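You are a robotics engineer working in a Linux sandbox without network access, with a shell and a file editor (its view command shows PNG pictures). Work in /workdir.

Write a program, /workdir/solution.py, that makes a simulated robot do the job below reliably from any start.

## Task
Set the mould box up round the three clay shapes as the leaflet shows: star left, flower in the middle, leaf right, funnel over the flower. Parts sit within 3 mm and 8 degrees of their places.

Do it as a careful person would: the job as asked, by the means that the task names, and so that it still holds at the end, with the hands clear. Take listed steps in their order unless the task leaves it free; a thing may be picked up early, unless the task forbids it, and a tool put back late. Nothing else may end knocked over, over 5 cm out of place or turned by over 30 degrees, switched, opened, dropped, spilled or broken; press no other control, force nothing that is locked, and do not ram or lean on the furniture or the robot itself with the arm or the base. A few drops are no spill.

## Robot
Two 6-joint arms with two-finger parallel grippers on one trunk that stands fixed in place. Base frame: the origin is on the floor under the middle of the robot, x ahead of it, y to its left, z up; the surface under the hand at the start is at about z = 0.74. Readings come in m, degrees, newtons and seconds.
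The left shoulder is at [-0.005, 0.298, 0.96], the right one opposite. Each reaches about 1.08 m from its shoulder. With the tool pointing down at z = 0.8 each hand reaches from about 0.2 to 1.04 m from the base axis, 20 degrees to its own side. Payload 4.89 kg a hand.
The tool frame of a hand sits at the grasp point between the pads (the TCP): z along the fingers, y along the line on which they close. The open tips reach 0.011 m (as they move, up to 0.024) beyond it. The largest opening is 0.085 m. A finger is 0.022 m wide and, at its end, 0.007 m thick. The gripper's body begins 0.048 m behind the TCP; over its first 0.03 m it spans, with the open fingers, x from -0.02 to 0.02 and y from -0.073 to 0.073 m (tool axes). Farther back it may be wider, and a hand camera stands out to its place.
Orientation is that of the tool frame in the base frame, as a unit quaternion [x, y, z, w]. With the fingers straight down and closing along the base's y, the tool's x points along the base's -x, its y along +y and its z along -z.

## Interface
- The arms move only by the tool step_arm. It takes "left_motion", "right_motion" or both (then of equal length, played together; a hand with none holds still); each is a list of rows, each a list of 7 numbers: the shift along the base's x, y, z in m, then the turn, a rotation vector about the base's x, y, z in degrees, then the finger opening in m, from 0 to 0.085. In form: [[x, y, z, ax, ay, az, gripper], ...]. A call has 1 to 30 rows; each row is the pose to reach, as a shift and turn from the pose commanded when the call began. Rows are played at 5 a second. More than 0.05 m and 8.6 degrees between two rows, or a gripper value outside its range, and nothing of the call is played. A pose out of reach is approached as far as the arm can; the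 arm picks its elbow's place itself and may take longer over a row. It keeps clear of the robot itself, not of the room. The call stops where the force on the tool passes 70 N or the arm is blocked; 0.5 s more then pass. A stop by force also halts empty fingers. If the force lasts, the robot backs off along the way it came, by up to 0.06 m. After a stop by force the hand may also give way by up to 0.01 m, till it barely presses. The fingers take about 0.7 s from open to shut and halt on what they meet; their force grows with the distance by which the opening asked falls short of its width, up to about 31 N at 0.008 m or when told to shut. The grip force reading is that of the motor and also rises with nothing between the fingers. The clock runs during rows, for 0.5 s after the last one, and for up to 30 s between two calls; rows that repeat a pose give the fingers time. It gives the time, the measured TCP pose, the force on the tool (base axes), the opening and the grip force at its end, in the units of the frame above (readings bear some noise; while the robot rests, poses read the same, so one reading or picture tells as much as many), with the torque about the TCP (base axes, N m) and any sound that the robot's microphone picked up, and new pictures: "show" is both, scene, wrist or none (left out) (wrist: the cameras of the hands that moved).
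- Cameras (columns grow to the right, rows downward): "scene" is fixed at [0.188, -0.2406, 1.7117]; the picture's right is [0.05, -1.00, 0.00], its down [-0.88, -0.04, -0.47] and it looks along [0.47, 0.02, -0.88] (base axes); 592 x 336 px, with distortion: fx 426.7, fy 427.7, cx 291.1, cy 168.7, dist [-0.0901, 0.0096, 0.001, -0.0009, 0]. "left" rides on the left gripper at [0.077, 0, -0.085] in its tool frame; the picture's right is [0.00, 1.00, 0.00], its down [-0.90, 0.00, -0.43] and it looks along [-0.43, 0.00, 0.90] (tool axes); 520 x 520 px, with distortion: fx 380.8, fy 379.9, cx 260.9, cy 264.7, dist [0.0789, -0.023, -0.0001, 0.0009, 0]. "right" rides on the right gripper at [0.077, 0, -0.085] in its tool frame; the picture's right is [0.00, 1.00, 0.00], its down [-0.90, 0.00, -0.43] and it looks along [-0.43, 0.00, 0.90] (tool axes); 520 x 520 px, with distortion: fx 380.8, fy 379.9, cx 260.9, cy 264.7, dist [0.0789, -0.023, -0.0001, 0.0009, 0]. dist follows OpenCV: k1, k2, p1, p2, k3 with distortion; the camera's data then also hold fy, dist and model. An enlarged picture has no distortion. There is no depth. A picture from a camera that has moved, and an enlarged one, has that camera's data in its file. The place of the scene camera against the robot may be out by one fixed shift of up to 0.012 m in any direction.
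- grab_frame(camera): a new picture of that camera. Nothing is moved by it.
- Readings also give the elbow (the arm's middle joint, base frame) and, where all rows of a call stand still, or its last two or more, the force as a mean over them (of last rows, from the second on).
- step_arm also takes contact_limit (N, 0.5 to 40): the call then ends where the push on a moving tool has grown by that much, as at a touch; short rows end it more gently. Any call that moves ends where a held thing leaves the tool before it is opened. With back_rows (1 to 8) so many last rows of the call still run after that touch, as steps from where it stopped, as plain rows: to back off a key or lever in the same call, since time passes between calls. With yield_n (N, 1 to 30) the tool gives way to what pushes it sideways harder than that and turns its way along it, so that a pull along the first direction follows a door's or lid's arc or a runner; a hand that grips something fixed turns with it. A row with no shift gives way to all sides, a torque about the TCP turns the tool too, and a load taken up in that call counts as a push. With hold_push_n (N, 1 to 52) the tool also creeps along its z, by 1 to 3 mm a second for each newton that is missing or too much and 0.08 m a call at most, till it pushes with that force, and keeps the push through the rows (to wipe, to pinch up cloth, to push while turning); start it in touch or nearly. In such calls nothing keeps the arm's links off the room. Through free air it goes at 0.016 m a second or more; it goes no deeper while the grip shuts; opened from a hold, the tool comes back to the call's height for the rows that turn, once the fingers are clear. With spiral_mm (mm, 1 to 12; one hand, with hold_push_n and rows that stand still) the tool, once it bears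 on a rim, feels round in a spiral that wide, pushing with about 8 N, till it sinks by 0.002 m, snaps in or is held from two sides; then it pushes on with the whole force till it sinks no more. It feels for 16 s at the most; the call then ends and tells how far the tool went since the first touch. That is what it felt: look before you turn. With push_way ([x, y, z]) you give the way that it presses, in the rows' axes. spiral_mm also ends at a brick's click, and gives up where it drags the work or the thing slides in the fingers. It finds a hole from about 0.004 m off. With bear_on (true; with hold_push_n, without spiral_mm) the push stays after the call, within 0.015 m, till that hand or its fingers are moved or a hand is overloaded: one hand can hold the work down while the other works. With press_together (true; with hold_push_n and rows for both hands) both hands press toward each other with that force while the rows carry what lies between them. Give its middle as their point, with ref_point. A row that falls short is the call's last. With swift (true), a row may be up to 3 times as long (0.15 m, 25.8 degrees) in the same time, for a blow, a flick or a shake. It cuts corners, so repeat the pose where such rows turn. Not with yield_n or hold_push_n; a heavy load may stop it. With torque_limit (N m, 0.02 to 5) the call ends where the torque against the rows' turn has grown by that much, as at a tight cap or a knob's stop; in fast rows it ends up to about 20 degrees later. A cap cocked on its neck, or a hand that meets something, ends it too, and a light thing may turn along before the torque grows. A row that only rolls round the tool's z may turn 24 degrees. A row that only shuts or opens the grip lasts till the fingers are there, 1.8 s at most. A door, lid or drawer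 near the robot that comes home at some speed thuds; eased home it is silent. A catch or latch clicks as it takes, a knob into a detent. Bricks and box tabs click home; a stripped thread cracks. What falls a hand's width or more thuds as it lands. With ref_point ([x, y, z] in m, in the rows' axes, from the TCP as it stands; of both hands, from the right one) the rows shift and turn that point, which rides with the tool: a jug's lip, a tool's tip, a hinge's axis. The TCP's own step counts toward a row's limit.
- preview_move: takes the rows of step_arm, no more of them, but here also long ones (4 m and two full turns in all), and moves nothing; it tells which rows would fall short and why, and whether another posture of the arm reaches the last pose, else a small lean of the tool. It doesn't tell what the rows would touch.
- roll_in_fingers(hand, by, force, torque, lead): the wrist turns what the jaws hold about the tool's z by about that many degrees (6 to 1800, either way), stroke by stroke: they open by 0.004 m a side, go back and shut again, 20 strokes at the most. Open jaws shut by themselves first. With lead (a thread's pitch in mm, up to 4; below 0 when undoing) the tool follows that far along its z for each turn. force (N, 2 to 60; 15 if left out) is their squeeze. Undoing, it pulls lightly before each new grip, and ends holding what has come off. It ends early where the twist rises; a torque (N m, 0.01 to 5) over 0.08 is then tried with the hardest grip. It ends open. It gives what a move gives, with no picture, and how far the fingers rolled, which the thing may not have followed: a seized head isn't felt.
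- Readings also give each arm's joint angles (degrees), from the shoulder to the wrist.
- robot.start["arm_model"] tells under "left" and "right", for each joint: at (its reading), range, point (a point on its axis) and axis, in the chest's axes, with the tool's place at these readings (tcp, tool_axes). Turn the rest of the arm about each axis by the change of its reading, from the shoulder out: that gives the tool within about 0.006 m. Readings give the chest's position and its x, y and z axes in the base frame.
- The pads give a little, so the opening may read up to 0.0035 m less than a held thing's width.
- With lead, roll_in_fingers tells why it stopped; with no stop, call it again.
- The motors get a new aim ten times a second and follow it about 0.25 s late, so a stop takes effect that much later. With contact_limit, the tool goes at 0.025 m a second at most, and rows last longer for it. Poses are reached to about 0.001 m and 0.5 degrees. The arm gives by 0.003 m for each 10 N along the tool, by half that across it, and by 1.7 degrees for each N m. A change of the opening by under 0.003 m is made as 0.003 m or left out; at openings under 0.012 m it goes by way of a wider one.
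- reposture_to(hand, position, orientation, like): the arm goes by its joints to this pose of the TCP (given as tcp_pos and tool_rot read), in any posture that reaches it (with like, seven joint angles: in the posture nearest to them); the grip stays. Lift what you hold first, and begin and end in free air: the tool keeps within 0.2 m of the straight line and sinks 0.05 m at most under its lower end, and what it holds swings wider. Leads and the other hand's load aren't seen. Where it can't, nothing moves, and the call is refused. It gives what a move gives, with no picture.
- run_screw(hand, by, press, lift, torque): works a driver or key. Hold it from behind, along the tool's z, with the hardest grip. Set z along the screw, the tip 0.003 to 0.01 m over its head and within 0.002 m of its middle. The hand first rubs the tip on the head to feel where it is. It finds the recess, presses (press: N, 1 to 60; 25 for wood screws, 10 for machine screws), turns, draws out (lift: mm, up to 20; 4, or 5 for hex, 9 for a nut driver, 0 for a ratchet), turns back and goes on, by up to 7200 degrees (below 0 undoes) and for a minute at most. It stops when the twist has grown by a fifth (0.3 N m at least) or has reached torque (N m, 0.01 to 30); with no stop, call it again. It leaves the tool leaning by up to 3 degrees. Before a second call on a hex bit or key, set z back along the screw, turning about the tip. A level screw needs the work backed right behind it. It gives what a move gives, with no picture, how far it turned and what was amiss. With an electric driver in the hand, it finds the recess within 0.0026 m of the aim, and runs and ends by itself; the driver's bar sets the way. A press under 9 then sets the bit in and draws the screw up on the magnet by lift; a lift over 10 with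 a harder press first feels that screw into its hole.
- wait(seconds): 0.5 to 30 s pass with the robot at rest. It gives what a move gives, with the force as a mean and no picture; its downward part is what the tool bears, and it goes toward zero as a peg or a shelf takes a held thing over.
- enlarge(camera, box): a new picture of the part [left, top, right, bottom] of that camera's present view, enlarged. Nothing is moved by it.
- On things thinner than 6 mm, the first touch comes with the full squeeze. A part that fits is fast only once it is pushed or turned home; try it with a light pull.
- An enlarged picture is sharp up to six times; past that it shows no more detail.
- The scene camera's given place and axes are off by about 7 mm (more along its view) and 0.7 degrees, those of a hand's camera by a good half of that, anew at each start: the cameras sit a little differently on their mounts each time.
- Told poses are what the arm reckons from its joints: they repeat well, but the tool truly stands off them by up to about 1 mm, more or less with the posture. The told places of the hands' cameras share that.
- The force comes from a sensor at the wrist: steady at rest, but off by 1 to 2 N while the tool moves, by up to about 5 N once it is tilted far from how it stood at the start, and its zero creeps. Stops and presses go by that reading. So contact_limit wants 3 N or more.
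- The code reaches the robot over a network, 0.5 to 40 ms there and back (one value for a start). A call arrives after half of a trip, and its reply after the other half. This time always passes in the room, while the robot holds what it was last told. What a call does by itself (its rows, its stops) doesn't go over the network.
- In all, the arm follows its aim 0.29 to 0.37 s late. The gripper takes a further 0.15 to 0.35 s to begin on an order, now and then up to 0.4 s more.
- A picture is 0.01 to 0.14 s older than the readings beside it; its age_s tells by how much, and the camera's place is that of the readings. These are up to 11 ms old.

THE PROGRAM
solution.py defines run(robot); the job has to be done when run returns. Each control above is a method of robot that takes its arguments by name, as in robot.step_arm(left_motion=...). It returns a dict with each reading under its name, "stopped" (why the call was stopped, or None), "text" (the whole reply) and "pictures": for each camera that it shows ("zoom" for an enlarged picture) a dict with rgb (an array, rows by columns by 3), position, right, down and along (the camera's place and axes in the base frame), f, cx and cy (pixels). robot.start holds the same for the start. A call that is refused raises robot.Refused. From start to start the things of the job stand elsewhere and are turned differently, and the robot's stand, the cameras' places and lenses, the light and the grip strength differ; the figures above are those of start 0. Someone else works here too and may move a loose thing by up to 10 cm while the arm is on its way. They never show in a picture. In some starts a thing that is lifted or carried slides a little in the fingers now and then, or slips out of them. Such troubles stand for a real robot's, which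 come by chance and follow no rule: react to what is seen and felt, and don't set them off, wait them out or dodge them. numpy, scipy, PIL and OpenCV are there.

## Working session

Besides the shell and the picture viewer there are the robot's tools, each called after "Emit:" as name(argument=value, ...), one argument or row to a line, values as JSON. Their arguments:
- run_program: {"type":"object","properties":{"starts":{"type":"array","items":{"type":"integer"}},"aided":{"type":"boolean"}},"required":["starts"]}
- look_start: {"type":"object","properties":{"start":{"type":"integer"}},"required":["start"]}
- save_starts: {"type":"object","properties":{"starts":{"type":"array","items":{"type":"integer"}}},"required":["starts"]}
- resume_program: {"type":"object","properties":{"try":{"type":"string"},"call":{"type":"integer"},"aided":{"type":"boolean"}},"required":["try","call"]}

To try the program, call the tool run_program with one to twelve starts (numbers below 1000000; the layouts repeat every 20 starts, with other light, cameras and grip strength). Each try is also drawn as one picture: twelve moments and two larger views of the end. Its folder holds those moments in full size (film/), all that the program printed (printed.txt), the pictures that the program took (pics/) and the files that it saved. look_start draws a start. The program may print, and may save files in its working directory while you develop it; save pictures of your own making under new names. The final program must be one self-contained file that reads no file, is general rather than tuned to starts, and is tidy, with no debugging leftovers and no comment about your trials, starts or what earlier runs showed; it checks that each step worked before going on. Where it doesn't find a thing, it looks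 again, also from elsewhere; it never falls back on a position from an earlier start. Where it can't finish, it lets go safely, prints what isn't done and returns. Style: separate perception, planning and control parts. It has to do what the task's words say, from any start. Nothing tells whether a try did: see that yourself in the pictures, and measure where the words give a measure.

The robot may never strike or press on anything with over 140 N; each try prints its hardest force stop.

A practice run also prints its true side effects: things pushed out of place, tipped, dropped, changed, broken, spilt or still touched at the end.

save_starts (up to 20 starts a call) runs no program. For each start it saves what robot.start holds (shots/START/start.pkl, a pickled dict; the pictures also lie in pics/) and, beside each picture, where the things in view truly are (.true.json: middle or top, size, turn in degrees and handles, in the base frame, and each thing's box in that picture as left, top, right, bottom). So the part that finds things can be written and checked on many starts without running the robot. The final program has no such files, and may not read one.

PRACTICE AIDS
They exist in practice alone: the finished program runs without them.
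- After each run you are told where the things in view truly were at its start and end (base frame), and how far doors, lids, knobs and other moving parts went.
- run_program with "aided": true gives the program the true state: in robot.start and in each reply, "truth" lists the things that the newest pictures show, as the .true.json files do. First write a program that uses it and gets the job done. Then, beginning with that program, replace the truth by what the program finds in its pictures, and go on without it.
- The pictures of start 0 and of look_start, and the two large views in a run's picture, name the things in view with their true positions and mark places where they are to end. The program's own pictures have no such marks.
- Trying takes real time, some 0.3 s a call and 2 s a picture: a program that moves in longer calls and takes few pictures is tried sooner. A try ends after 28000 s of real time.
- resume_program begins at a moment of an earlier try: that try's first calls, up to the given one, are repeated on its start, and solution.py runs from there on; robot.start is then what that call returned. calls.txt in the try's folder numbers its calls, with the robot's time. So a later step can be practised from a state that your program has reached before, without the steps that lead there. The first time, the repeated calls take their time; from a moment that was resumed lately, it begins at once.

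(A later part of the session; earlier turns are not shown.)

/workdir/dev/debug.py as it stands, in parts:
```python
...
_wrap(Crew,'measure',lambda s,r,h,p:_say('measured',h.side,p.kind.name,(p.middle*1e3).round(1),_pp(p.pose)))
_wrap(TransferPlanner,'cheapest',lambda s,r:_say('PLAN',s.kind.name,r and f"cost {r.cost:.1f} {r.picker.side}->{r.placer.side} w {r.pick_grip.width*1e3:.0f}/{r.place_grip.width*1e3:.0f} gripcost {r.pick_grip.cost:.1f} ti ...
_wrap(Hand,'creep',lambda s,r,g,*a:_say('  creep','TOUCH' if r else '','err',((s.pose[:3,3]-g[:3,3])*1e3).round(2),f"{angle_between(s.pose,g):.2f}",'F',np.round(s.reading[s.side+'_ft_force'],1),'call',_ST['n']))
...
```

Emit:
run_program(
  starts=[36,37,38,39,40,41,42,43],
  aided=true,
)

```text
start 36: the program ran to its end; ended at 2252 s after 957 calls; force stops 0; side effects: none; picture: runs/016_start36/film.png
truly, at the start (base frame, m): cream clay star middle [0.563, -0.23, 0.765], turned -90.0 degrees; brown clay flower middle [0.573, -0.382, 0.763], turned -5.0 degrees; grey clay leaf middle [0.492, -0.212, 0.752], turned 104.0 degrees; pink key stud middle [0.483, 0.063, 0.746], turned -80.0 degrees; pink key stud middle [0.498, -0.262, 0.752], turned -63.0 degrees; long blue wall middle [0.583, 0.19, 0.781], turned -90.0 degrees; long blue wall middle [0.693, 0.19, 0.781], turned -90.0 degrees; short blue wall middle [0.748, 0.19, 0.781], turned -90.0 degrees; short blue wall middle [0.638, 0.19, 0.781], turned -90.0 degrees; orange corner clip middle [0.635, -0.182, 0.761], turned 78.0 degrees; orange corner clip middle [0.674, -0.246, 0.761], turned -109.0 degrees; orange corner clip middle [0.635, 0.101, 0.761], turned 11.0 degrees; orange corner clip middle [0.798, -0.213, 0.761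], turned -25.0 degrees; white funnel bridge middle [0.755, -0.319, 0.773], turned 177.0 degrees; yellow t-shirt middle [0.667, -0.525, 0.775], its own corners (two of the hem, then the upper outer ends) [[0.586, -0.52, 0.742], [0.662, -0.502, 0.741], [0.683, -0.623, 0.741], [0.606, -0.452, 0.743]], the middle of its top edge [0.759, -0.578, 0.742], 17% lying open; black mould base middle [0.678, -0.03, 0.763], turned -90.0 degrees
truly, at the end (base frame, m): cream clay star middle [0.678, 0.013, 0.775], turned -90.0 degrees; brown clay flower middle [0.678, -0.029, 0.775], turned 89.0 degrees; grey clay leaf middle [0.678, -0.072, 0.775], turned -90.0 degrees; long blue wall middle [0.719, -0.03, 0.788], turned -90.0 degrees; long blue wall middle [0.637, -0.029, 0.788], turned -90.0 degrees; short blue wall middle [0.454, 0.189, 0.743], turned 107.0 degrees; short blue wall middle [0.678, 0.038, 0.788], turned -180.0 degrees; orange corner clip middle [0.635, -0.182, 0.761], turned 78.0 degrees; orange corner clip middle [0.674, -0.246, 0.761], turned -109.0 degrees; orange corner clip middle [0.635, 0.101, 0.761], turned 11.0 degrees; orange corner clip middle [0.798, -0.213, 0.761], turned -25.0 degrees; white funnel bridge middle [0.755, -0.319, 0.773], turned 177.0 degrees; yellow t-shirt middle [0.667, -0.525, 0.775], its own corners (two of the hem, then the upper outer ends) [[0.586, -0.52, 0.742], [0.662, -0.502, 0.741], [0.683, -0.623, 0.741], [0.606, -0.452, 0.743]], the middle of its top edge [0.759, -0.578, 0.742], 17% lying open
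Trouble: the stud has left the left hand
The stud is in place.
The stud is in place.
The leaf is in place.
The star is in place.
Trouble: the flower is no longer where it was
The flower is in place.
The long wall is in place.
Trouble: the long wall has left the left hand
Trouble: not found: long wall
Trouble: not found: long wall
The long wall is in place.
The short wall is in place.
Trouble: the short wall has left the left hand
Trouble: the fingers find no room round the short wall
Trouble: the fingers find no room round the short wall
Trouble: the fingers find no room round the short wall
Trouble: the fingers find no room round the short wall
Trouble: the short wall is no longer where it was
Trouble: the fingers shut to 19.2 mm on a short wall of 52.0 mm
Trouble: the short wall is no longer where it was
Trouble: not found: short wall
Trouble: no grip brings the short wall from there into its place
Giving up: no grip brings the short wall from there into its place
Trouble: the left hand fell short of its goal
Not in place: 1 x short wall, 4 x clip, 1 x bridge

start 37: the program ran to its end; ended at 1221 s after 576 calls; force stops 0; side effects: none; picture: runs/016_start37/film.png
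truly, at the start (base frame, m): cream clay star middle [0.52, -0.277, 0.751], turned 176.0 degrees; brown clay flower middle [0.519, -0.367, 0.751], turned 58.0 degrees; grey clay leaf middle [0.559, -0.195, 0.75], turned -1.0 degrees; pink key stud middle [0.608, -0.008, 0.764], turned -111.0 degrees; pink key stud middle [0.603, 0.036, 0.764], turned 33.0 degrees; long blue wall middle [0.633, 0.14, 0.781], turned -90.0 degrees; long blue wall middle [0.743, 0.14, 0.781], turned -90.0 degrees; short blue wall middle [0.798, 0.14, 0.781], turned -90.0 degrees; short blue wall middle [0.688, 0.14, 0.781], turned -90.0 degrees; orange corner clip middle [0.845, -0.218, 0.761], turned -36.0 degrees; orange corner clip middle [0.678, -0.222, 0.761], turned -65.0 degrees; orange corner clip middle [0.755, -0.222, 0.761], turned -90.0 degrees; orange corner clip middle [0.819, -0.291, 0.761], turned 57.0 degrees; white funnel bridge middle [0.701, -0.436, 0.773], turned -74.0 degrees; yellow t-shirt middle [0.717, -0.575, 0.775], its own corners (two of the hem, then the upper outer ends) [[0.636, -0.57, 0.742], [0.712, -0.552, 0.741], [0.733, -0.673, 0.741], [0.656, -0.502, 0.743]], the middle of its top edge [0.809, -0.628, 0.742], 17% lying open; black mould base middle [0.728, -0.08, 0.763], turned -90.0 degrees
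truly, at the end (base frame, m): cream clay star middle [0.728, -0.038, 0.775], turned 90.0 degrees; brown clay flower middle [0.728, -0.08, 0.775], turned 90.0 degrees; grey clay leaf middle [0.728, -0.122, 0.775], turned 90.0 degrees; pink key stud middle [0.702, -0.101, 0.776], turned -49.0 degrees; pink key stud middle [0.755, -0.059, 0.776], turned 9.0 degrees; long blue wall middle [0.769, -0.08, 0.788], turned -90.0 degrees; long blue wall middle [0.688, -0.08, 0.788], turned -90.0 degrees; short blue wall middle [0.728, -0.148, 0.788], turned 0.0 degrees; short blue wall middle [0.729, -0.012, 0.788], turned 180.0 degrees; orange corner clip middle [0.695, -0.019, 0.811], turned -90.0 degrees; orange corner clip middle [0.695, -0.141, 0.811], turned 0.0 degrees; orange corner clip middle [0.762, -0.02, 0.811], turned 180.0 degrees; orange corner clip middle [0.761, -0.14, 0.811], turned 90.0 degrees; white funnel bridge middle [0.728, -0.08, 0.827], turned -90.0 degrees; black mould base middle [0.728, -0.08, 0.763], turned -90.0 degrees; mould parts board middle [0.718, -0.08, 0.753], turned -90.0 degrees
Trouble: the base does not match its model in the right camera
The stud is in place.
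The stud is in place.
The leaf is in place.
The star is in place.
The flower is in place.
Trouble: the long wall has left the right hand
The long wall is in place.
The long wall is in place.
Trouble: the short wall has left the right hand
The short wall is in place.
The short wall is in place.
The clip is in place.
The clip is in place.
Trouble: the clip has left the right hand
The clip is in place.
The clip is in place.
The bridge is in place.
The mould box is set up.

start 38: the program ran to its end; ended at 1244 s after 597 calls; force stops 0; side effects: none; picture: runs/016_start38/film.png
truly, at the start (base frame, m): cream clay star middle [0.563, -0.291, 0.763], turned 102.0 degrees; brown clay flower middle [0.587, -0.381, 0.763], turned 103.0 degrees; grey clay leaf middle [0.513, -0.22, 0.765], turned -90.0 degrees; pink key stud middle [0.451, -0.215, 0.752], turned 102.0 degrees; pink key stud middle [0.432, -0.306, 0.752], turned -124.0 degrees; long blue wall middle [0.533, 0.14, 0.781], turned -90.0 degrees; long blue wall middle [0.643, 0.14, 0.781], turned -90.0 degrees; short blue wall middle [0.698, 0.14, 0.781], turned -90.0 degrees; short blue wall middle [0.588, 0.14, 0.781], turned -90.0 degrees; orange corner clip middle [0.741, -0.108, 0.761], turned -137.0 degrees; orange corner clip middle [0.755, -0.263, 0.761], turned -99.0 degrees; orange corner clip middle [0.656, -0.222, 0.761], turned -90.0 degrees; orange corner clip middle [0.596, -0.21, 0.761], turned -127.0 degrees; white funnel bridge middle [0.725, -0.406, 0.773], turned -178.0 degrees; yellow t-shirt middle [0.617, -0.575, 0.775], its own corners (two of the hem, then the upper outer ends) [[0.537, -0.57, 0.742], [0.612, -0.552, 0.741], [0.634, -0.673, 0.741],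 [0.557, -0.502, 0.743]], the middle of its top edge [0.709, -0.627, 0.742], 17% lying open; black mould base middle [0.628, -0.08, 0.763], turned -90.0 degrees
truly, at the end (base frame, m): cream clay star middle [0.628, -0.037, 0.775], turned 90.0 degrees; brown clay flower middle [0.628, -0.079, 0.775], turned -90.0 degrees; grey clay leaf middle [0.629, -0.121, 0.775], turned -90.0 degrees; pink key stud middle [0.655, -0.058, 0.776], turned 171.0 degrees; pink key stud middle [0.602, -0.101, 0.776], turned 20.0 degrees; long blue wall middle [0.669, -0.079, 0.788], turned -90.0 degrees; long blue wall middle [0.588, -0.08, 0.788], turned -90.0 degrees; short blue wall middle [0.628, -0.147, 0.788], turned -180.0 degrees; short blue wall middle [0.628, -0.011, 0.788], turned -180.0 degrees; orange corner clip middle [0.661, -0.14, 0.811], turned 91.0 degrees; orange corner clip middle [0.595, -0.019, 0.811], turned -90.0 degrees; orange corner clip middle [0.595, -0.14, 0.811], turned 0.0 degrees; orange corner clip middle [0.661, -0.019, 0.811], turned 180.0 degrees; white funnel bridge middle [0.628, -0.079, 0.827], turned 90.0 degrees; black mould base middle [0.628, -0.079, 0.763], turned -90.0 degrees; mould parts board middle [0.618, -0.08, 0.753], turned -90.0 degrees
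The stud is in place.
The stud is in place.
The leaf is in place.
The star is in place.
Trouble: the fingers shut to 0.0 mm on a flower of 30.2 mm
The flower is in place.
Trouble: the long wall has left the right hand
The long wall is in place.
The long wall is in place.
The short wall is in place.
The short wall is in place.
The clip is in place.
The clip is in place.
The clip is in place.
The clip is in place.
Trouble: the bridge has left the right hand
Trouble: the bridge has left the right hand
The bridge is in place.
The mould box is set up.

start 39: the program ran to its end; ended at 1394 s after 656 calls; force stops 0; side effects: none; picture: runs/016_start39/film.png
truly, at the start (base frame, m): cream clay star middle [0.544, -0.17, 0.751], turned 52.0 degrees; brown clay flower middle [0.547, -0.317, 0.751], turned 116.0 degrees; grey clay leaf middle [0.595, -0.1, 0.764], turned -173.0 degrees; pink key stud middle [0.639, -0.138, 0.764], turned 5.0 degrees; pink key stud middle [0.589, 0.064, 0.764], turned -9.0 degrees; long blue wall middle [0.633, 0.19, 0.781], turned -90.0 degrees; long blue wall middle [0.743, 0.19, 0.781], turned -90.0 degrees; short blue wall middle [0.798, 0.19, 0.781], turned -90.0 degrees; short blue wall middle [0.688, 0.19, 0.781], turned -90.0 degrees; orange corner clip middle [0.818, -0.19, 0.761], turned 156.0 degrees; orange corner clip middle [0.707, -0.236, 0.761], turned 66.0 degrees; orange corner clip middle [0.756, -0.172, 0.761], turned -90.0 degrees; orange corner clip middle [0.785, -0.247, 0.761], turned -10.0 degrees; white funnel bridge middle [0.819, -0.371, 0.773], turned -42.0 degrees; yellow t-shirt middle [0.717, -0.525, 0.775], its own corners (two of the hem, then the upper outer ends) [[0.637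, -0.52, 0.742], [0.712, -0.502, 0.741], [0.734, -0.623, 0.741], [0.656, -0.452, 0.743]], the middle of its top edge [0.809, -0.577, 0.742], 17% lying open; black mould base middle [0.728, -0.03, 0.763], turned -90.0 degrees
truly, at the end (base frame, m): cream clay star middle [0.728, 0.012, 0.775], turned 90.0 degrees; brown clay flower middle [0.728, -0.03, 0.775], turned 90.0 degrees; grey clay leaf middle [0.728, -0.072, 0.775], turned 91.0 degrees; pink key stud middle [0.754, -0.008, 0.776], turned -10.0 degrees; pink key stud middle [0.703, -0.05, 0.776], turned -52.0 degrees; long blue wall middle [0.769, -0.03, 0.788], turned -90.0 degrees; long blue wall middle [0.688, -0.03, 0.788], turned -90.0 degrees; short blue wall middle [0.728, -0.098, 0.788], turned -180.0 degrees; short blue wall middle [0.728, 0.038, 0.788], turned -180.0 degrees; orange corner clip middle [0.695, 0.03, 0.811], turned -90.0 degrees; orange corner clip middle [0.696, -0.091, 0.811], turned 0.0 degrees; orange corner clip middle [0.761, 0.031, 0.811], turned -180.0 degrees; orange corner clip middle [0.761, -0.09, 0.811], turned 91.0 degrees; white funnel bridge middle [0.729, -0.029, 0.827], turned 90.0 degrees; black mould base middle [0.728, -0.03, 0.763], turned -90.0 degrees; mould parts board middle [0.718, -0.03, 0.753], turned -90.0 degrees
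The stud is in place.
The stud is in place.
The flower is in place.
Trouble: the leaf has left the left hand
The leaf is in place.
The star is in place.
The long wall is in place.
The long wall is in place.
Trouble: the short wall has left the left hand
The short wall is in place.
The short wall is in place.
Trouble: the clip has left the right hand
The clip is in place.
The clip is in place.
The clip is in place.
The clip is in place.
Trouble: the bridge has left the right hand
Trouble: the bridge is no longer where it was
Trouble: the bridge has left the right hand
The bridge is in place.
The mould box is set up.

start 40: the program ran to its end; ended at 1362 s after 661 calls; force stops 0; side effects: none; picture: runs/016_start40/film.png
truly, at the start (base frame, m): cream clay star middle [0.461, -0.365, 0.751], turned 156.0 degrees; brown clay flower middle [0.603, -0.4, 0.763], turned 55.0 degrees; grey clay leaf middle [0.563, -0.27, 0.765], turned -90.0 degrees; pink key stud middle [0.484, -0.271, 0.752], turned -31.0 degrees; pink key stud middle [0.554, -0.222, 0.764], turned -168.0 degrees; long blue wall middle [0.583, 0.09, 0.781], turned -90.0 degrees; long blue wall middle [0.693, 0.09, 0.781], turned -90.0 degrees; short blue wall middle [0.748, 0.09, 0.781], turned -90.0 degrees; short blue wall middle [0.638, 0.09, 0.781], turned -90.0 degrees; orange corner clip middle [0.788, -0.293, 0.761], turned 80.0 degrees; orange corner clip middle [0.635, -0.342, 0.761], turned -90.0 degrees; orange corner clip middle [0.634, -0.269, 0.761], turned 131.0 degrees; orange corner clip middle [0.802, -0.228, 0.761], turned 14.0 degrees; white funnel bridge middle [0.744, -0.44, 0.773], turned 17.0 degrees; yellow t-shirt middle [0.667, -0.625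, 0.775], its own corners (two of the hem, then the upper outer ends) [[0.586, -0.62, 0.742], [0.662, -0.602, 0.741], [0.683, -0.723, 0.741], [0.606, -0.552, 0.743]], the middle of its top edge [0.759, -0.678, 0.742], 17% lying open; black mould base middle [0.678, -0.13, 0.763], turned -90.0 degrees
truly, at the end (base frame, m): cream clay star middle [0.677, -0.088, 0.775], turned 91.0 degrees; brown clay flower middle [0.677, -0.13, 0.775], turned -89.0 degrees; grey clay leaf middle [0.678, -0.172, 0.775], turned -89.0 degrees; pink key stud middle [0.652, -0.152, 0.776], turned -16.0 degrees; pink key stud middle [0.703, -0.109, 0.776], turned 26.0 degrees; long blue wall middle [0.718, -0.13, 0.788], turned -89.0 degrees; long blue wall middle [0.637, -0.131, 0.788], turned -89.0 degrees; short blue wall middle [0.678, -0.198, 0.788], turned 1.0 degrees; short blue wall middle [0.677, -0.062, 0.788], turned -179.0 degrees; orange corner clip middle [0.645, -0.191, 0.811], turned 1.0 degrees; orange corner clip middle [0.709, -0.07, 0.811], turned -179.0 degrees; orange corner clip middle [0.643, -0.07, 0.811], turned -89.0 degrees; orange corner clip middle [0.711, -0.191, 0.811], turned 91.0 degrees; white funnel bridge middle [0.678, -0.13, 0.827], turned -90.0 degrees; black mould base middle [0.677, -0.13, 0.763], turned -89.0 degrees; mould parts board middle [0.668, -0.13, 0.753], turned -90.0 degrees
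The stud is in place.
Trouble: the stud has left the right hand
Trouble: no grip brings the stud from there into its place
Trouble: the stud has left the left hand
The stud is in place.
The flower is in place.
The leaf is in place.
The star is in place.
The long wall is in place.
The long wall is in place.
The short wall is in place.
The short wall is in place.
Trouble: the clip has left the right hand
Trouble: the clip has left the right hand
The clip is in place.
The clip is in place.
The clip is in place.
The clip is in place.
The bridge is in place.
The mould box is set up.

start 41: the program ran to its end; ended at 1981 s after 946 calls; force stops 0; side effects: none; picture: runs/016_start41/film.png
truly, at the start (base frame, m): cream clay star middle [0.492, -0.156, 0.75], turned -11.0 degrees; brown clay flower middle [0.613, -0.24, 0.765], turned -90.0 degrees; grey clay leaf middle [0.541, -0.148, 0.752], turned 8.0 degrees; pink key stud middle [0.586, 0.134, 0.764], turned -21.0 degrees; pink key stud middle [0.585, 0.104, 0.764], turned 68.0 degrees; long blue wall middle [0.633, 0.24, 0.781], turned -90.0 degrees; long blue wall middle [0.743, 0.24, 0.781], turned -90.0 degrees; short blue wall middle [0.798, 0.24, 0.781], turned -90.0 degrees; short blue wall middle [0.688, 0.24, 0.781], turned -90.0 degrees; orange corner clip middle [0.746, -0.161, 0.761], turned 18.0 degrees; orange corner clip middle [0.83, -0.152, 0.761], turned 27.0 degrees; orange corner clip middle [0.685, -0.183, 0.761], turned -169.0 degrees; orange corner clip middle [0.854, -0.019, 0.761], turned -166.0 degrees; white funnel bridge middle [0.795, -0.285, 0.773], turned -75.0 degrees; yellow t-shirt middle [0.717, -0.475, 0.775], its own corners (two of the hem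, then the upper outer ends) [[0.636, -0.47, 0.742], [0.712, -0.452, 0.741], [0.733, -0.573, 0.741], [0.656, -0.402, 0.743]], the middle of its top edge [0.809, -0.528, 0.742], 17% lying open; black mould base middle [0.728, 0.02, 0.763], turned -90.0 degrees
truly, at the end (base frame, m): cream clay star middle [0.727, 0.063, 0.775], turned -91.0 degrees; brown clay flower middle [0.728, 0.021, 0.775], turned -92.0 degrees; grey clay leaf middle [0.727, -0.022, 0.775], turned -90.0 degrees; pink key stud middle [0.754, 0.041, 0.776], turned -41.0 degrees; pink key stud middle [0.702, 0.0, 0.776], turned 74.0 degrees; long blue wall middle [0.768, 0.021, 0.788], turned -90.0 degrees; long blue wall middle [0.687, 0.021, 0.788], turned -90.0 degrees; short blue wall middle [0.727, -0.047, 0.788], turned 180.0 degrees; short blue wall middle [0.727, 0.089, 0.788], turned 180.0 degrees; orange corner clip middle [0.76, 0.081, 0.811], turned 180.0 degrees; orange corner clip middle [0.76, -0.039, 0.811], turned 90.0 degrees; orange corner clip middle [0.694, -0.039, 0.811], turned 0.0 degrees; orange corner clip middle [0.695, 0.082, 0.811], turned -90.0 degrees; white funnel bridge middle [0.727, 0.022, 0.827], turned 90.0 degrees; black mould base middle [0.727, 0.021, 0.763], turned -90.0 degrees; mould parts board middle [0.718, 0.02, 0.753], turned -90.0 degrees
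The stud is in place.
The stud is in place.
The leaf is in place.
The star is in place.
The flower is in place.
The long wall is in place.
The long wall is in place.
The short wall is in place.
The short wall is in place.
Trouble: the clip has left the right hand
The clip is in place.
Trouble: the clip has left the right hand
Trouble: no grip brings the clip from there into its place
The clip is in place.
Trouble: no grip brings the clip from there into its place
The clip is in place.
Trouble: the clip has left the right hand
The clip is in place.
Trouble: the bridge has left the right hand
Trouble: the bridge has left the right hand
Trouble: the clip sits 2.2 mm and 1 degrees off its place
The clip is in place.
The clip is in place.
The bridge is in place.
The mould box is set up.

start 42: the program ran to its end; ended at 1389 s after 628 calls; force stops 0; side effects: none; picture: runs/016_start42/film.png
truly, at the start (base frame, m): cream clay star middle [0.606, -0.206, 0.762], turned 31.0 degrees; grey clay leaf middle [0.467, -0.129, 0.751], turned 3.0 degrees; pink key stud middle [0.503, -0.257, 0.752], turned 54.0 degrees; pink key stud middle [0.551, 0.001, 0.764], turned -38.0 degrees; long blue wall middle [0.583, 0.14, 0.781], turned -90.0 degrees; long blue wall middle [0.693, 0.14, 0.781], turned -90.0 degrees; short blue wall middle [0.748, 0.14, 0.781], turned -90.0 degrees; short blue wall middle [0.638, 0.14, 0.781], turned -90.0 degrees; orange corner clip middle [0.801, -0.079, 0.761], turned -18.0 degrees; orange corner clip middle [0.718, -0.21, 0.761], turned -80.0 degrees; orange corner clip middle [0.792, -0.221, 0.761], turned -101.0 degrees; orange corner clip middle [0.705, -0.292, 0.761], turned -90.0 degrees; white funnel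 bridge middle [0.782, -0.351, 0.773], turned -171.0 degrees; yellow t-shirt middle [0.667, -0.575, 0.775], its own corners (two of the hem, then the upper outer ends) [[0.586, -0.57, 0.742], [0.662, -0.552, 0.741], [0.683, -0.673, 0.741], [0.606, -0.502, 0.743]], the middle of its top edge [0.759, -0.628, 0.742], 17% lying open; black mould base middle [0.678, -0.08, 0.763], turned -90.0 degrees; mould parts board middle [0.668, -0.08, 0.753], turned -90.0 degrees
truly, at the end (base frame, m): cream clay star middle [0.678, -0.038, 0.775], turned -90.0 degrees; brown clay flower middle [0.678, -0.08, 0.775], turned 90.0 degrees; grey clay leaf middle [0.678, -0.122, 0.775], turned -90.0 degrees; pink key stud middle [0.705, -0.059, 0.776], turned 136.0 degrees; pink key stud middle [0.653, -0.102, 0.776], turned -31.0 degrees; long blue wall middle [0.719, -0.08, 0.788], turned -90.0 degrees; long blue wall middle [0.638, -0.081, 0.788], turned -90.0 degrees; short blue wall middle [0.678, -0.148, 0.788], turned 0.0 degrees; short blue wall middle [0.679, -0.012, 0.788], turned -180.0 degrees; orange corner clip middle [0.646, -0.02, 0.811], turned -90.0 degrees; orange corner clip middle [0.711, -0.02, 0.811], turned -180.0 degrees; orange corner clip middle [0.712, -0.14, 0.811], turned 90.0 degrees; orange corner clip middle [0.645, -0.141, 0.811], turned 0.0 degrees; white funnel bridge middle [0.678, -0.08, 0.827], turned 90.0 degrees; black mould base middle [0.678, -0.08, 0.763], turned -90.0 degrees; mould parts board middle [0.668, -0.08, 0.753], turned -90.0 degrees
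Trouble: the stud has left the left hand
The stud is in place.
The stud is in place.
Trouble: the leaf has left the left hand
The leaf is in place.
The flower is in place.
The star is in place.
The long wall is in place.
The long wall is in place.
The short wall is in place.
The short wall is in place.
The clip is in place.
The clip is in place.
The clip is in place.
The clip is in place.
Trouble: the bridge has left the right hand
Trouble: the bridge has left the right hand
The bridge is in place.
The mould box is set up.

start 43: the program ran to its end; ended at 1338 s after 620 calls; force stops 0; side effects: none; picture: runs/016_start43/film.png
truly, at the start (base frame, m): cream clay star middle [0.452, -0.177, 0.752], turned -151.0 degrees; brown clay flower middle [0.422, -0.243, 0.751], turned -131.0 degrees; grey clay leaf middle [0.477, -0.01, 0.764], turned -93.0 degrees; pink key stud middle [0.458, 0.073, 0.752], turned 16.0 degrees; pink key stud middle [0.51, 0.133, 0.764], turned 75.0 degrees; long blue wall middle [0.533, 0.24, 0.781], turned -90.0 degrees; long blue wall middle [0.643, 0.24, 0.781], turned -90.0 degrees; short blue wall middle [0.698, 0.24, 0.781], turned -90.0 degrees; short blue wall middle [0.588, 0.24, 0.781], turned -90.0 degrees; orange corner clip middle [0.585, -0.122, 0.761], turned -90.0 degrees; orange corner clip middle [0.617, -0.181, 0.761], turned -121.0 degrees; orange corner clip middle [0.655, -0.122, 0.761], turned -90.0 degrees; orange corner clip middle [0.712, -0.191, 0.761], turned -56.0 degrees; white funnel bridge middle [0.599, -0.28, 0.773], turned 132.0 degrees; yellow t-shirt middle [0.617, -0.475, 0.775], its own corners (two of the hem, then the upper outer ends) [[0.536, -0.47, 0.742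], [0.612, -0.452, 0.741], [0.633, -0.573, 0.741], [0.556, -0.402, 0.743]], the middle of its top edge [0.709, -0.528, 0.742], 17% lying open; black mould base middle [0.628, 0.02, 0.763], turned -90.0 degrees
truly, at the end (base frame, m): cream clay star middle [0.628, 0.062, 0.775], turned -90.0 degrees; brown clay flower middle [0.628, 0.02, 0.775], turned -90.0 degrees; grey clay leaf middle [0.628, -0.022, 0.775], turned -90.0 degrees; pink key stud middle [0.602, -0.001, 0.776], turned 155.0 degrees; pink key stud middle [0.654, 0.041, 0.776], turned 72.0 degrees; long blue wall middle [0.588, 0.02, 0.788], turned -90.0 degrees; long blue wall middle [0.669, 0.02, 0.788], turned -90.0 degrees; short blue wall middle [0.628, -0.048, 0.788], turned -180.0 degrees; short blue wall middle [0.628, 0.088, 0.788], turned -180.0 degrees; orange corner clip middle [0.596, -0.041, 0.811], turned 0.0 degrees; orange corner clip middle [0.661, 0.081, 0.811], turned -180.0 degrees; orange corner clip middle [0.661, -0.04, 0.811], turned 90.0 degrees; orange corner clip middle [0.595, 0.08, 0.811], turned -90.0 degrees; white funnel bridge middle [0.628, 0.02, 0.827], turned 90.0 degrees; black mould base middle [0.628, 0.02, 0.763], turned -90.0 degrees; mould parts board middle [0.618, 0.02, 0.753], turned -90.0 degrees
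The stud is in place.
The stud is in place.
The star is in place.
The leaf is in place.
The flower is in place.
Trouble: the long wall has left the right hand
The long wall is in place.
Trouble: not found: long wall
The long wall is in place.
Trouble: the short wall has left the left hand
The short wall is in place.
The short wall is in place.
Trouble: the clip has left the right hand
Trouble: the clip has left the right hand
The clip is in place.
The clip is in place.
The clip is in place.
The clip is in place.
The bridge is in place.
The mould box is set up.
```

```bash
cd /workdir; f(){ sed 's/ cpu[0-9]*//; s/ gripcost//; s/ tcp.*//; s/in advance.mount//' | cut -c1-${1:-125}; }; echo == 36; awk '/INJECT drop long/{p=1} p' runs/016_start36/log.txt | grep -E "INJECT|ANYPICK w|ANYPICK [lr]|measured .* wall|TROUBLE|done put|shut|search.*wall" | f | head -60; echo == 43;  awk '/INJECT drop long/{p=1} p' runs/016_start43/log.txt | grep -E "INJECT|measured .* wall|TROUBLE|search.*wall" | f | head -14; echo == 38; grep -B9 "shut to 0.0" runs/016_start38/log.txt | f; grep -A12 "shut to 0.0" runs/016_start38/log.txt | grep flower | f; grep "search.*flower" runs/016_start38/log.txt | f
```

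```text
== 36
[687s] INJECT drop long wall row 4 of 15 at [-19.  88.  96.]
[692s] TROUBLE /insert/travel the long wall has left the left hand
[811s] TROUBLE in advance not found: long wall
[925s] TROUBLE in advance not found: long wall
[1034s]    search 316 long wall [691. 189. 763.] pics [157, 155] sup 0.45/0.75 [641.5 203.7 725.4] t70.4 y89.5
[1048s]    search 317 long wall [691. 189. 763.] pics [163, 164] sup 0.86/1.00 [683.  146.3 764.8] t8.8 y89.3
[1056s] measured left long wall [684.1 143.4 789. ] [683.8 147.9 763.4] t10.1 y90.1
[1079s]  shut 6.1 vs 6.0
[1156s] measured left short wall [638.  189.6 780.6] [638.  189.4 754.6] t0.4 y89.6
[1177s]  shut 6.1 vs 6.0
[1220s] measured left short wall [748.3 189.9 780.6] [748.4 189.8 754.6] t0.3 y89.6
[1234s]  shut 6.1 vs 6.0
[1236s] INJECT drop short wall row 3 of 17 at [ 40.  99. 120.]
[1241s] TROUBLE /insert/travel the short wall has left the left hand
[1372s]    search 416 short wall [639. 190. 781.] pics [218, 219] sup 0.38/0.59 [660.3 221.4 760.6] t88.6 y-0.1
[1372s] measured left short wall [660.2 195.4 761.2] [660.3 221.4 760.6] t88.6 y-0.1
[1372s] TROUBLE  the fingers find no room round the short wall
[1438s]    search 450 short wall [660. 195. 761.] pics [229, 230] sup 0.56/1.00 [652.5 159.1 763. ] t90.1 y179.8
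[1438s] measured left short wall [652.6 185.1 763. ] [652.5 159.1 763. ] t90.1 y179.8
[1438s] TROUBLE  the fingers find no room round the short wall
[1500s]    search 484 short wall [653. 185. 763.] pics [240, 241] sup 0.47/1.00 [671.6 167.4 762.9] t90.3 y179.9
[1500s] measured left short wall [671.7 193.4 762.7] [671.6 167.4 762.9] t90.3 y179.9
[1500s] TROUBLE  the fingers find no room round the short wall
[1628s]    search 525 short wall [638. 190. 782.] pics [260, 261] sup 0.67/0.99 [659.5 167.5 762.6] t90.2 y179.8
[1628s] measured left short wall [659.6 193.5 762.5] [659.5 167.5 762.6] t90.2 y179.8
[1628s] TROUBLE  the fingers find no room round the short wall
[1693s]    search 558 short wall [660. 194. 763.] pics [271, 272] sup 0.35/1.00 [670.  161.9 766.7] t93.2 y174.7
[1693s] TROUBLE in advance/measure the short wall is no longer where it was
[1816s]    search 599 short wall [747. 190. 781.] pics [291, 292] sup 0.46/1.00 [758.  176.7 767.4] t101.2 y93.0
[1816s] measured left short wall [783.5 178.3 762.3] [758.  176.7 767.4] t101.2 y93.0
[1838s] TROUBLE /take/shut_on the fingers shut to 19.2 mm on a short wall of 52.0 mm
[1966s]    search 643 short wall [639. 188. 782.] pics [312, 313] sup 0.39/1.00 [636.9 196.7 771.4] t94.2 y-89.9
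[1966s] TROUBLE in advance/measure the short wall is no longer where it was
[2080s] TROUBLE in advance not found: short wall
[2204s]    search 722 short wall [802. 163. 758.] pics [350, 351] sup 0.96/1.00 [834.7 180.5 755. ] t90.7 y-86.0
[2211s] measured left short wall [808.5 178.8 755. ] [834.4 180.6 755.2] t90.5 y-86.1
[2211s] ANYPICK left w 74.8 room 9 cost 5.3 tilt 0
[2224s]  shut 74.9 vs 74.8
[2226s] TROUBLE  no grip brings the short wall from there into its place
[2244s] TROUBLE in free_hands/put_down the left hand fell short of its goal
== 43
[416s] INJECT drop long wall row 5 of 19 at [-21. 100. 121.]
[421s] TROUBLE /insert/travel the long wall has left the right hand
[553s] measured left long wall [643.1 240.3 778.9] [642.7 240.2 752.9] t0.9 y89.8
[584s] TROUBLE in advance not found: long wall
[631s]    search 225 long wall [583. 194. 761.] pics [100, 99] sup 0.96/1.00 [553.  199.1 762.6] t10.1 y89.1
[648s] measured left long wall [553.4 194.5 787.9] [553.  199.  762.3] t10.1 y89.1
[702s] measured left short wall [587.7 240.1 780.1] [587.6 240.  754.1] t0.3 y89.8
[720s] INJECT drop short wall row 0 of 24 at [-34. 197.  85.]
[724s] TROUBLE /insert/travel the short wall has left the left hand
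[790s] measured left short wall [586.5 238.3 779.8] [588.3 238.1 753.9] t4.0 y89.6
[857s] measured left short wall [697.9 240.5 779.6] [697.7 240.3 753.6] t0.5 y89.6
[927s] INJECT drop clip row 4 of 16 at [ -33. -108.   92.]
[931s] TROUBLE /insert/travel the clip has left the right hand
[1010s] INJECT drop clip row 0 of 15 at [ -35. -140.   67.]
== 38
[337s]    fit 145 star pics [62] sup 0.84/1.00 n212 d [0.4 0.5 0.2] [-0.2  0.2 -0.4]
[337s]    fit 146 star pics [62] sup 0.84/1.00 n212 d [-0. -0. -0.] [-0.3  0.2 -0.4]
[337s] done mount call 162
[337s] PLAN flower cost 0.8 right->right w 30/30 0.5 tilt 0/0 seat 0
[341s]    fit 147 flower pics [63] sup 0.83/1.00 n255 d [ 0.3 -1.3 -2.1] [-0. -0.  0.]
[341s]    fit 148 flower pics [63] sup 0.83/1.00 n255 d [ 0.3 -0.4 -0.1] [-0.  -0.1  0.1]
[341s]    fit 149 flower pics [63] sup 0.83/1.00 n255 d [ 0. -0. -0.] [-0.  -0.1  0.1]
[344s]   creep  err [-0.33  0.3  -0.22] 0.49 F [-0.5 -0.2  0.2] call 165
[346s]   creep  err [ 0.5  -0.6   0.18] 0.27 F [0.4 0.1 0.3] call 166
[350s] TROUBLE /take/shut_on the fingers shut to 0.0 mm on a flower of 30.2 mm
[350s] TROUBLE /take/shut_on the fingers shut to 0.0 mm on a flower of 30.2 mm
[96s]    search 20 flower [ 588. -383.  761.] pics [16, 19, 18] sup 0.63/1.00 [ 586.8 -380.7  760.9] t4.1 y-47.8
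[272s]    search 88 flower [ 587. -381.  764.] pics [46, 47] sup 0.80/1.00 [ 587.3 -381.3  761.9] t0.2 y-167.0
[401s]    search 170 flower [ 666. -425.  762.] pics [68, 71, 69] sup 0.61/1.00 [ 671.3 -426.4  765.2] t88.8 y-109.9
[413s]    search 172 flower [ 669. -425.  765.] pics [73, 74] sup 0.75/1.00 [ 671.8 -426.9  767.1] t89.3 y-109.8
```

```bash
cd /workdir/dev; cat c4.py; head -12 ../runs/016_start37/log.txt | cut -c1-150
```

```text
from rec import *
for a in sys.argv[1:]:
    run,i=a.split(':'); R=rec(run,i); P=[p for p in R['P'] if p.o['where']=='find_kit' and p.o['scene']]
    for k in (0,5):
        Q=P[k:k+5]; c=Q[0].camera; old=c.mount.copy(); out=[]
        for shift in np.vstack([np.zeros(3), np.eye(3), -np.eye(3)]) * 5 * MM:
            c.mount=shifted(c.told_mount,shift); f=fit_mount(c,Q[0].o['scene']['base'],Q[:4],Q[4]); out.append((f.support,judge(OPEN_PADS,Q[4].tool,[Q[4]]).support,c.mount))
        b=max(out,key=lambda o:o[0]+.5*o[1])
        print(i,Q[0].o['side'][0],' '.join(f'{o[0]:.2f}/{o[1]:.2f}' for o in out),((b[2]-c.told_mount)[:3,3]*1e3).round(1),turn_between(c.told_mount,b[2]).round(2),'d',((b[2]-old)[:3,3]*1e3).round(1))
[31s cpu3] TROUBLE in find_kit the base does not match its model in the right camera
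[100s cpu9]    fit 0 board pics [7, 8, 9] sup 0.78/1.00 n1807 d [-1.8  0.1 -0.2] [0.  0.  0.6]
[100s cpu9]    fit 1 board pics [7, 8, 9] sup 0.38/1.00 n1806 d [ 3.6 -0.  -0.1] [0.  0.  0.6]
[100s cpu9]    fit 2 board pics [7, 8, 9] sup 0.24/1.00 n1797 d [ 1.9 -0.2 -0.1] [0.  0.  0.4]
[100s cpu9] kit base [727.6 -80.3 773.1] t0.0 y-0.1 board [717.2 -80.9 750.9] t0.0 y-0.1
[142s cpu10]    fit 3 base pics [20, 21, 22, 23, 24, 25, 26, 27, 28] sup 0.82/1.00 n6817 d [-0.2 -0.5  0.3] [-0.   0.   0.1]
[142s cpu10]    fit 4 base pics [20, 21, 22, 23, 24, 25, 26, 27, 28] sup 0.82/1.00 n6816 d [-0.2 -0.5  0.3] [-0.   0.   0.1]
[142s cpu10]    fit 5 long wall pics [22, 20, 21] sup 0.90/1.00 n718 d [-0.2  0.3 -0.3] [ 0.   0.2 -0.1]
[142s cpu10]    fit 6 short wall pics [22, 20, 21] sup 0.57/1.00 n393 d [-0.1 -3.6 -0.3] [ 0.2  0.  -0. ]
[142s cpu10]    fit 7 long wall pics [22, 20, 21, 23] sup 0.36/1.00 n979 d [ 0.4  0.6 -0.5] [ 0.1 -0.7 -0.1]
[142s cpu10]    fit 8 short wall pics [22, 20, 21, 23] sup 0.88/1.00 n548 d [ 0.  -0.  -0.4] [-0.1  0.  -0.1]
[142s cpu10]    fit 9 long wall pics [22, 20, 21] sup 0.93/1.00 n718 d [ 0.1 -0.1 -0.9] [-0.1  0.1  0. ]
```

```bash
cd /workdir; wc -l src/*.py; ls dev runs | head -120; cat dev/build.sh
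```

```text
    16 src/00_head.py
   174 src/01_geometry.py
   176 src/02_kit.py
    96 src/03_robot_model.py
    79 src/04_pictures.py
   159 src/05_fitting.py
   171 src/06_search.py
   145 src/07_colours.py
   206 src/08_scene.py
   120 src/09_paths.py
   289 src/10_grips.py
   114 src/11_hand.py
   174 src/12_looking.py
   243 src/13_assembly.py
  2162 total
dev:
a.png
b.png
b1.py
b2.py
b3.py
b4.py
b5.py
brief.py
build.sh
c1.py
c2.py
c3.py
c4.py
d0.py
d1.py
d2.py
d3.py
debug.py
dim_bridge.pkl
dim_clip.pkl
dim_flower.pkl
dim_leaf.pkl
dim_star.pkl
dim_stud.pkl
drops.py
e1.py
e2.py
e3.py
e4.py
ed.py
env.py
f1.py
flower.png
g1.py
g2.py
k1.py
leaf.png
lib0.py
m1.py
m2.py
m3.py
m4.py
m_left.png
m_right.png
m_scene0.png
m_scene1.png
meas.py
mont.py
mountL.npy
mountR.npy
mounts.pkl
o1.txt
o2.txt
p1.py
p2.py
p3.py
parts.pkl
poses.pkl
q1.py
q2.py
q3.py
q4.py
rec.py
s1.py
s2.py
s3.py
s4.py
shapes2.pkl
sheet.py
shots
star.png
surveyonly.py
t1.py
t2.py
tab.py
tab2.py
tab3.py
v1.py
v2.py
v3.py

runs:
010_start0
010_start1
010_start10
010_start11
010_start12
010_start2
010_start3
010_start4
010_start6
010_start7
010_start8
010_start9
011_start10
011_start5
011_start8
012_start0
012_start1
012_start11
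012_start12
012_start13
012_start15
012_start16
012_start2
012_start3
012_start4
012_start6
012_start9
013_start1
013_start14
013_start16
013_start17
013_start18
013_start19
013_start3
013_start5
013_start7
013_start9
#!/bin/bash
# build.sh [debug] [extra]
cd /workdir; python3 - "$@" <<'P'
import glob,sys
s='\n\n'.join(open(f).read().rstrip('\n')+'\n' for f in sorted(glob.glob('src/*.py')))
for a in sys.argv[1:]: s+='\n\n'+open(f'dev/{a}.py').read()
compile(s,'solution.py','exec'); open('solution.py','w').write(s); print(len(s.splitlines()),'lines')
P
```

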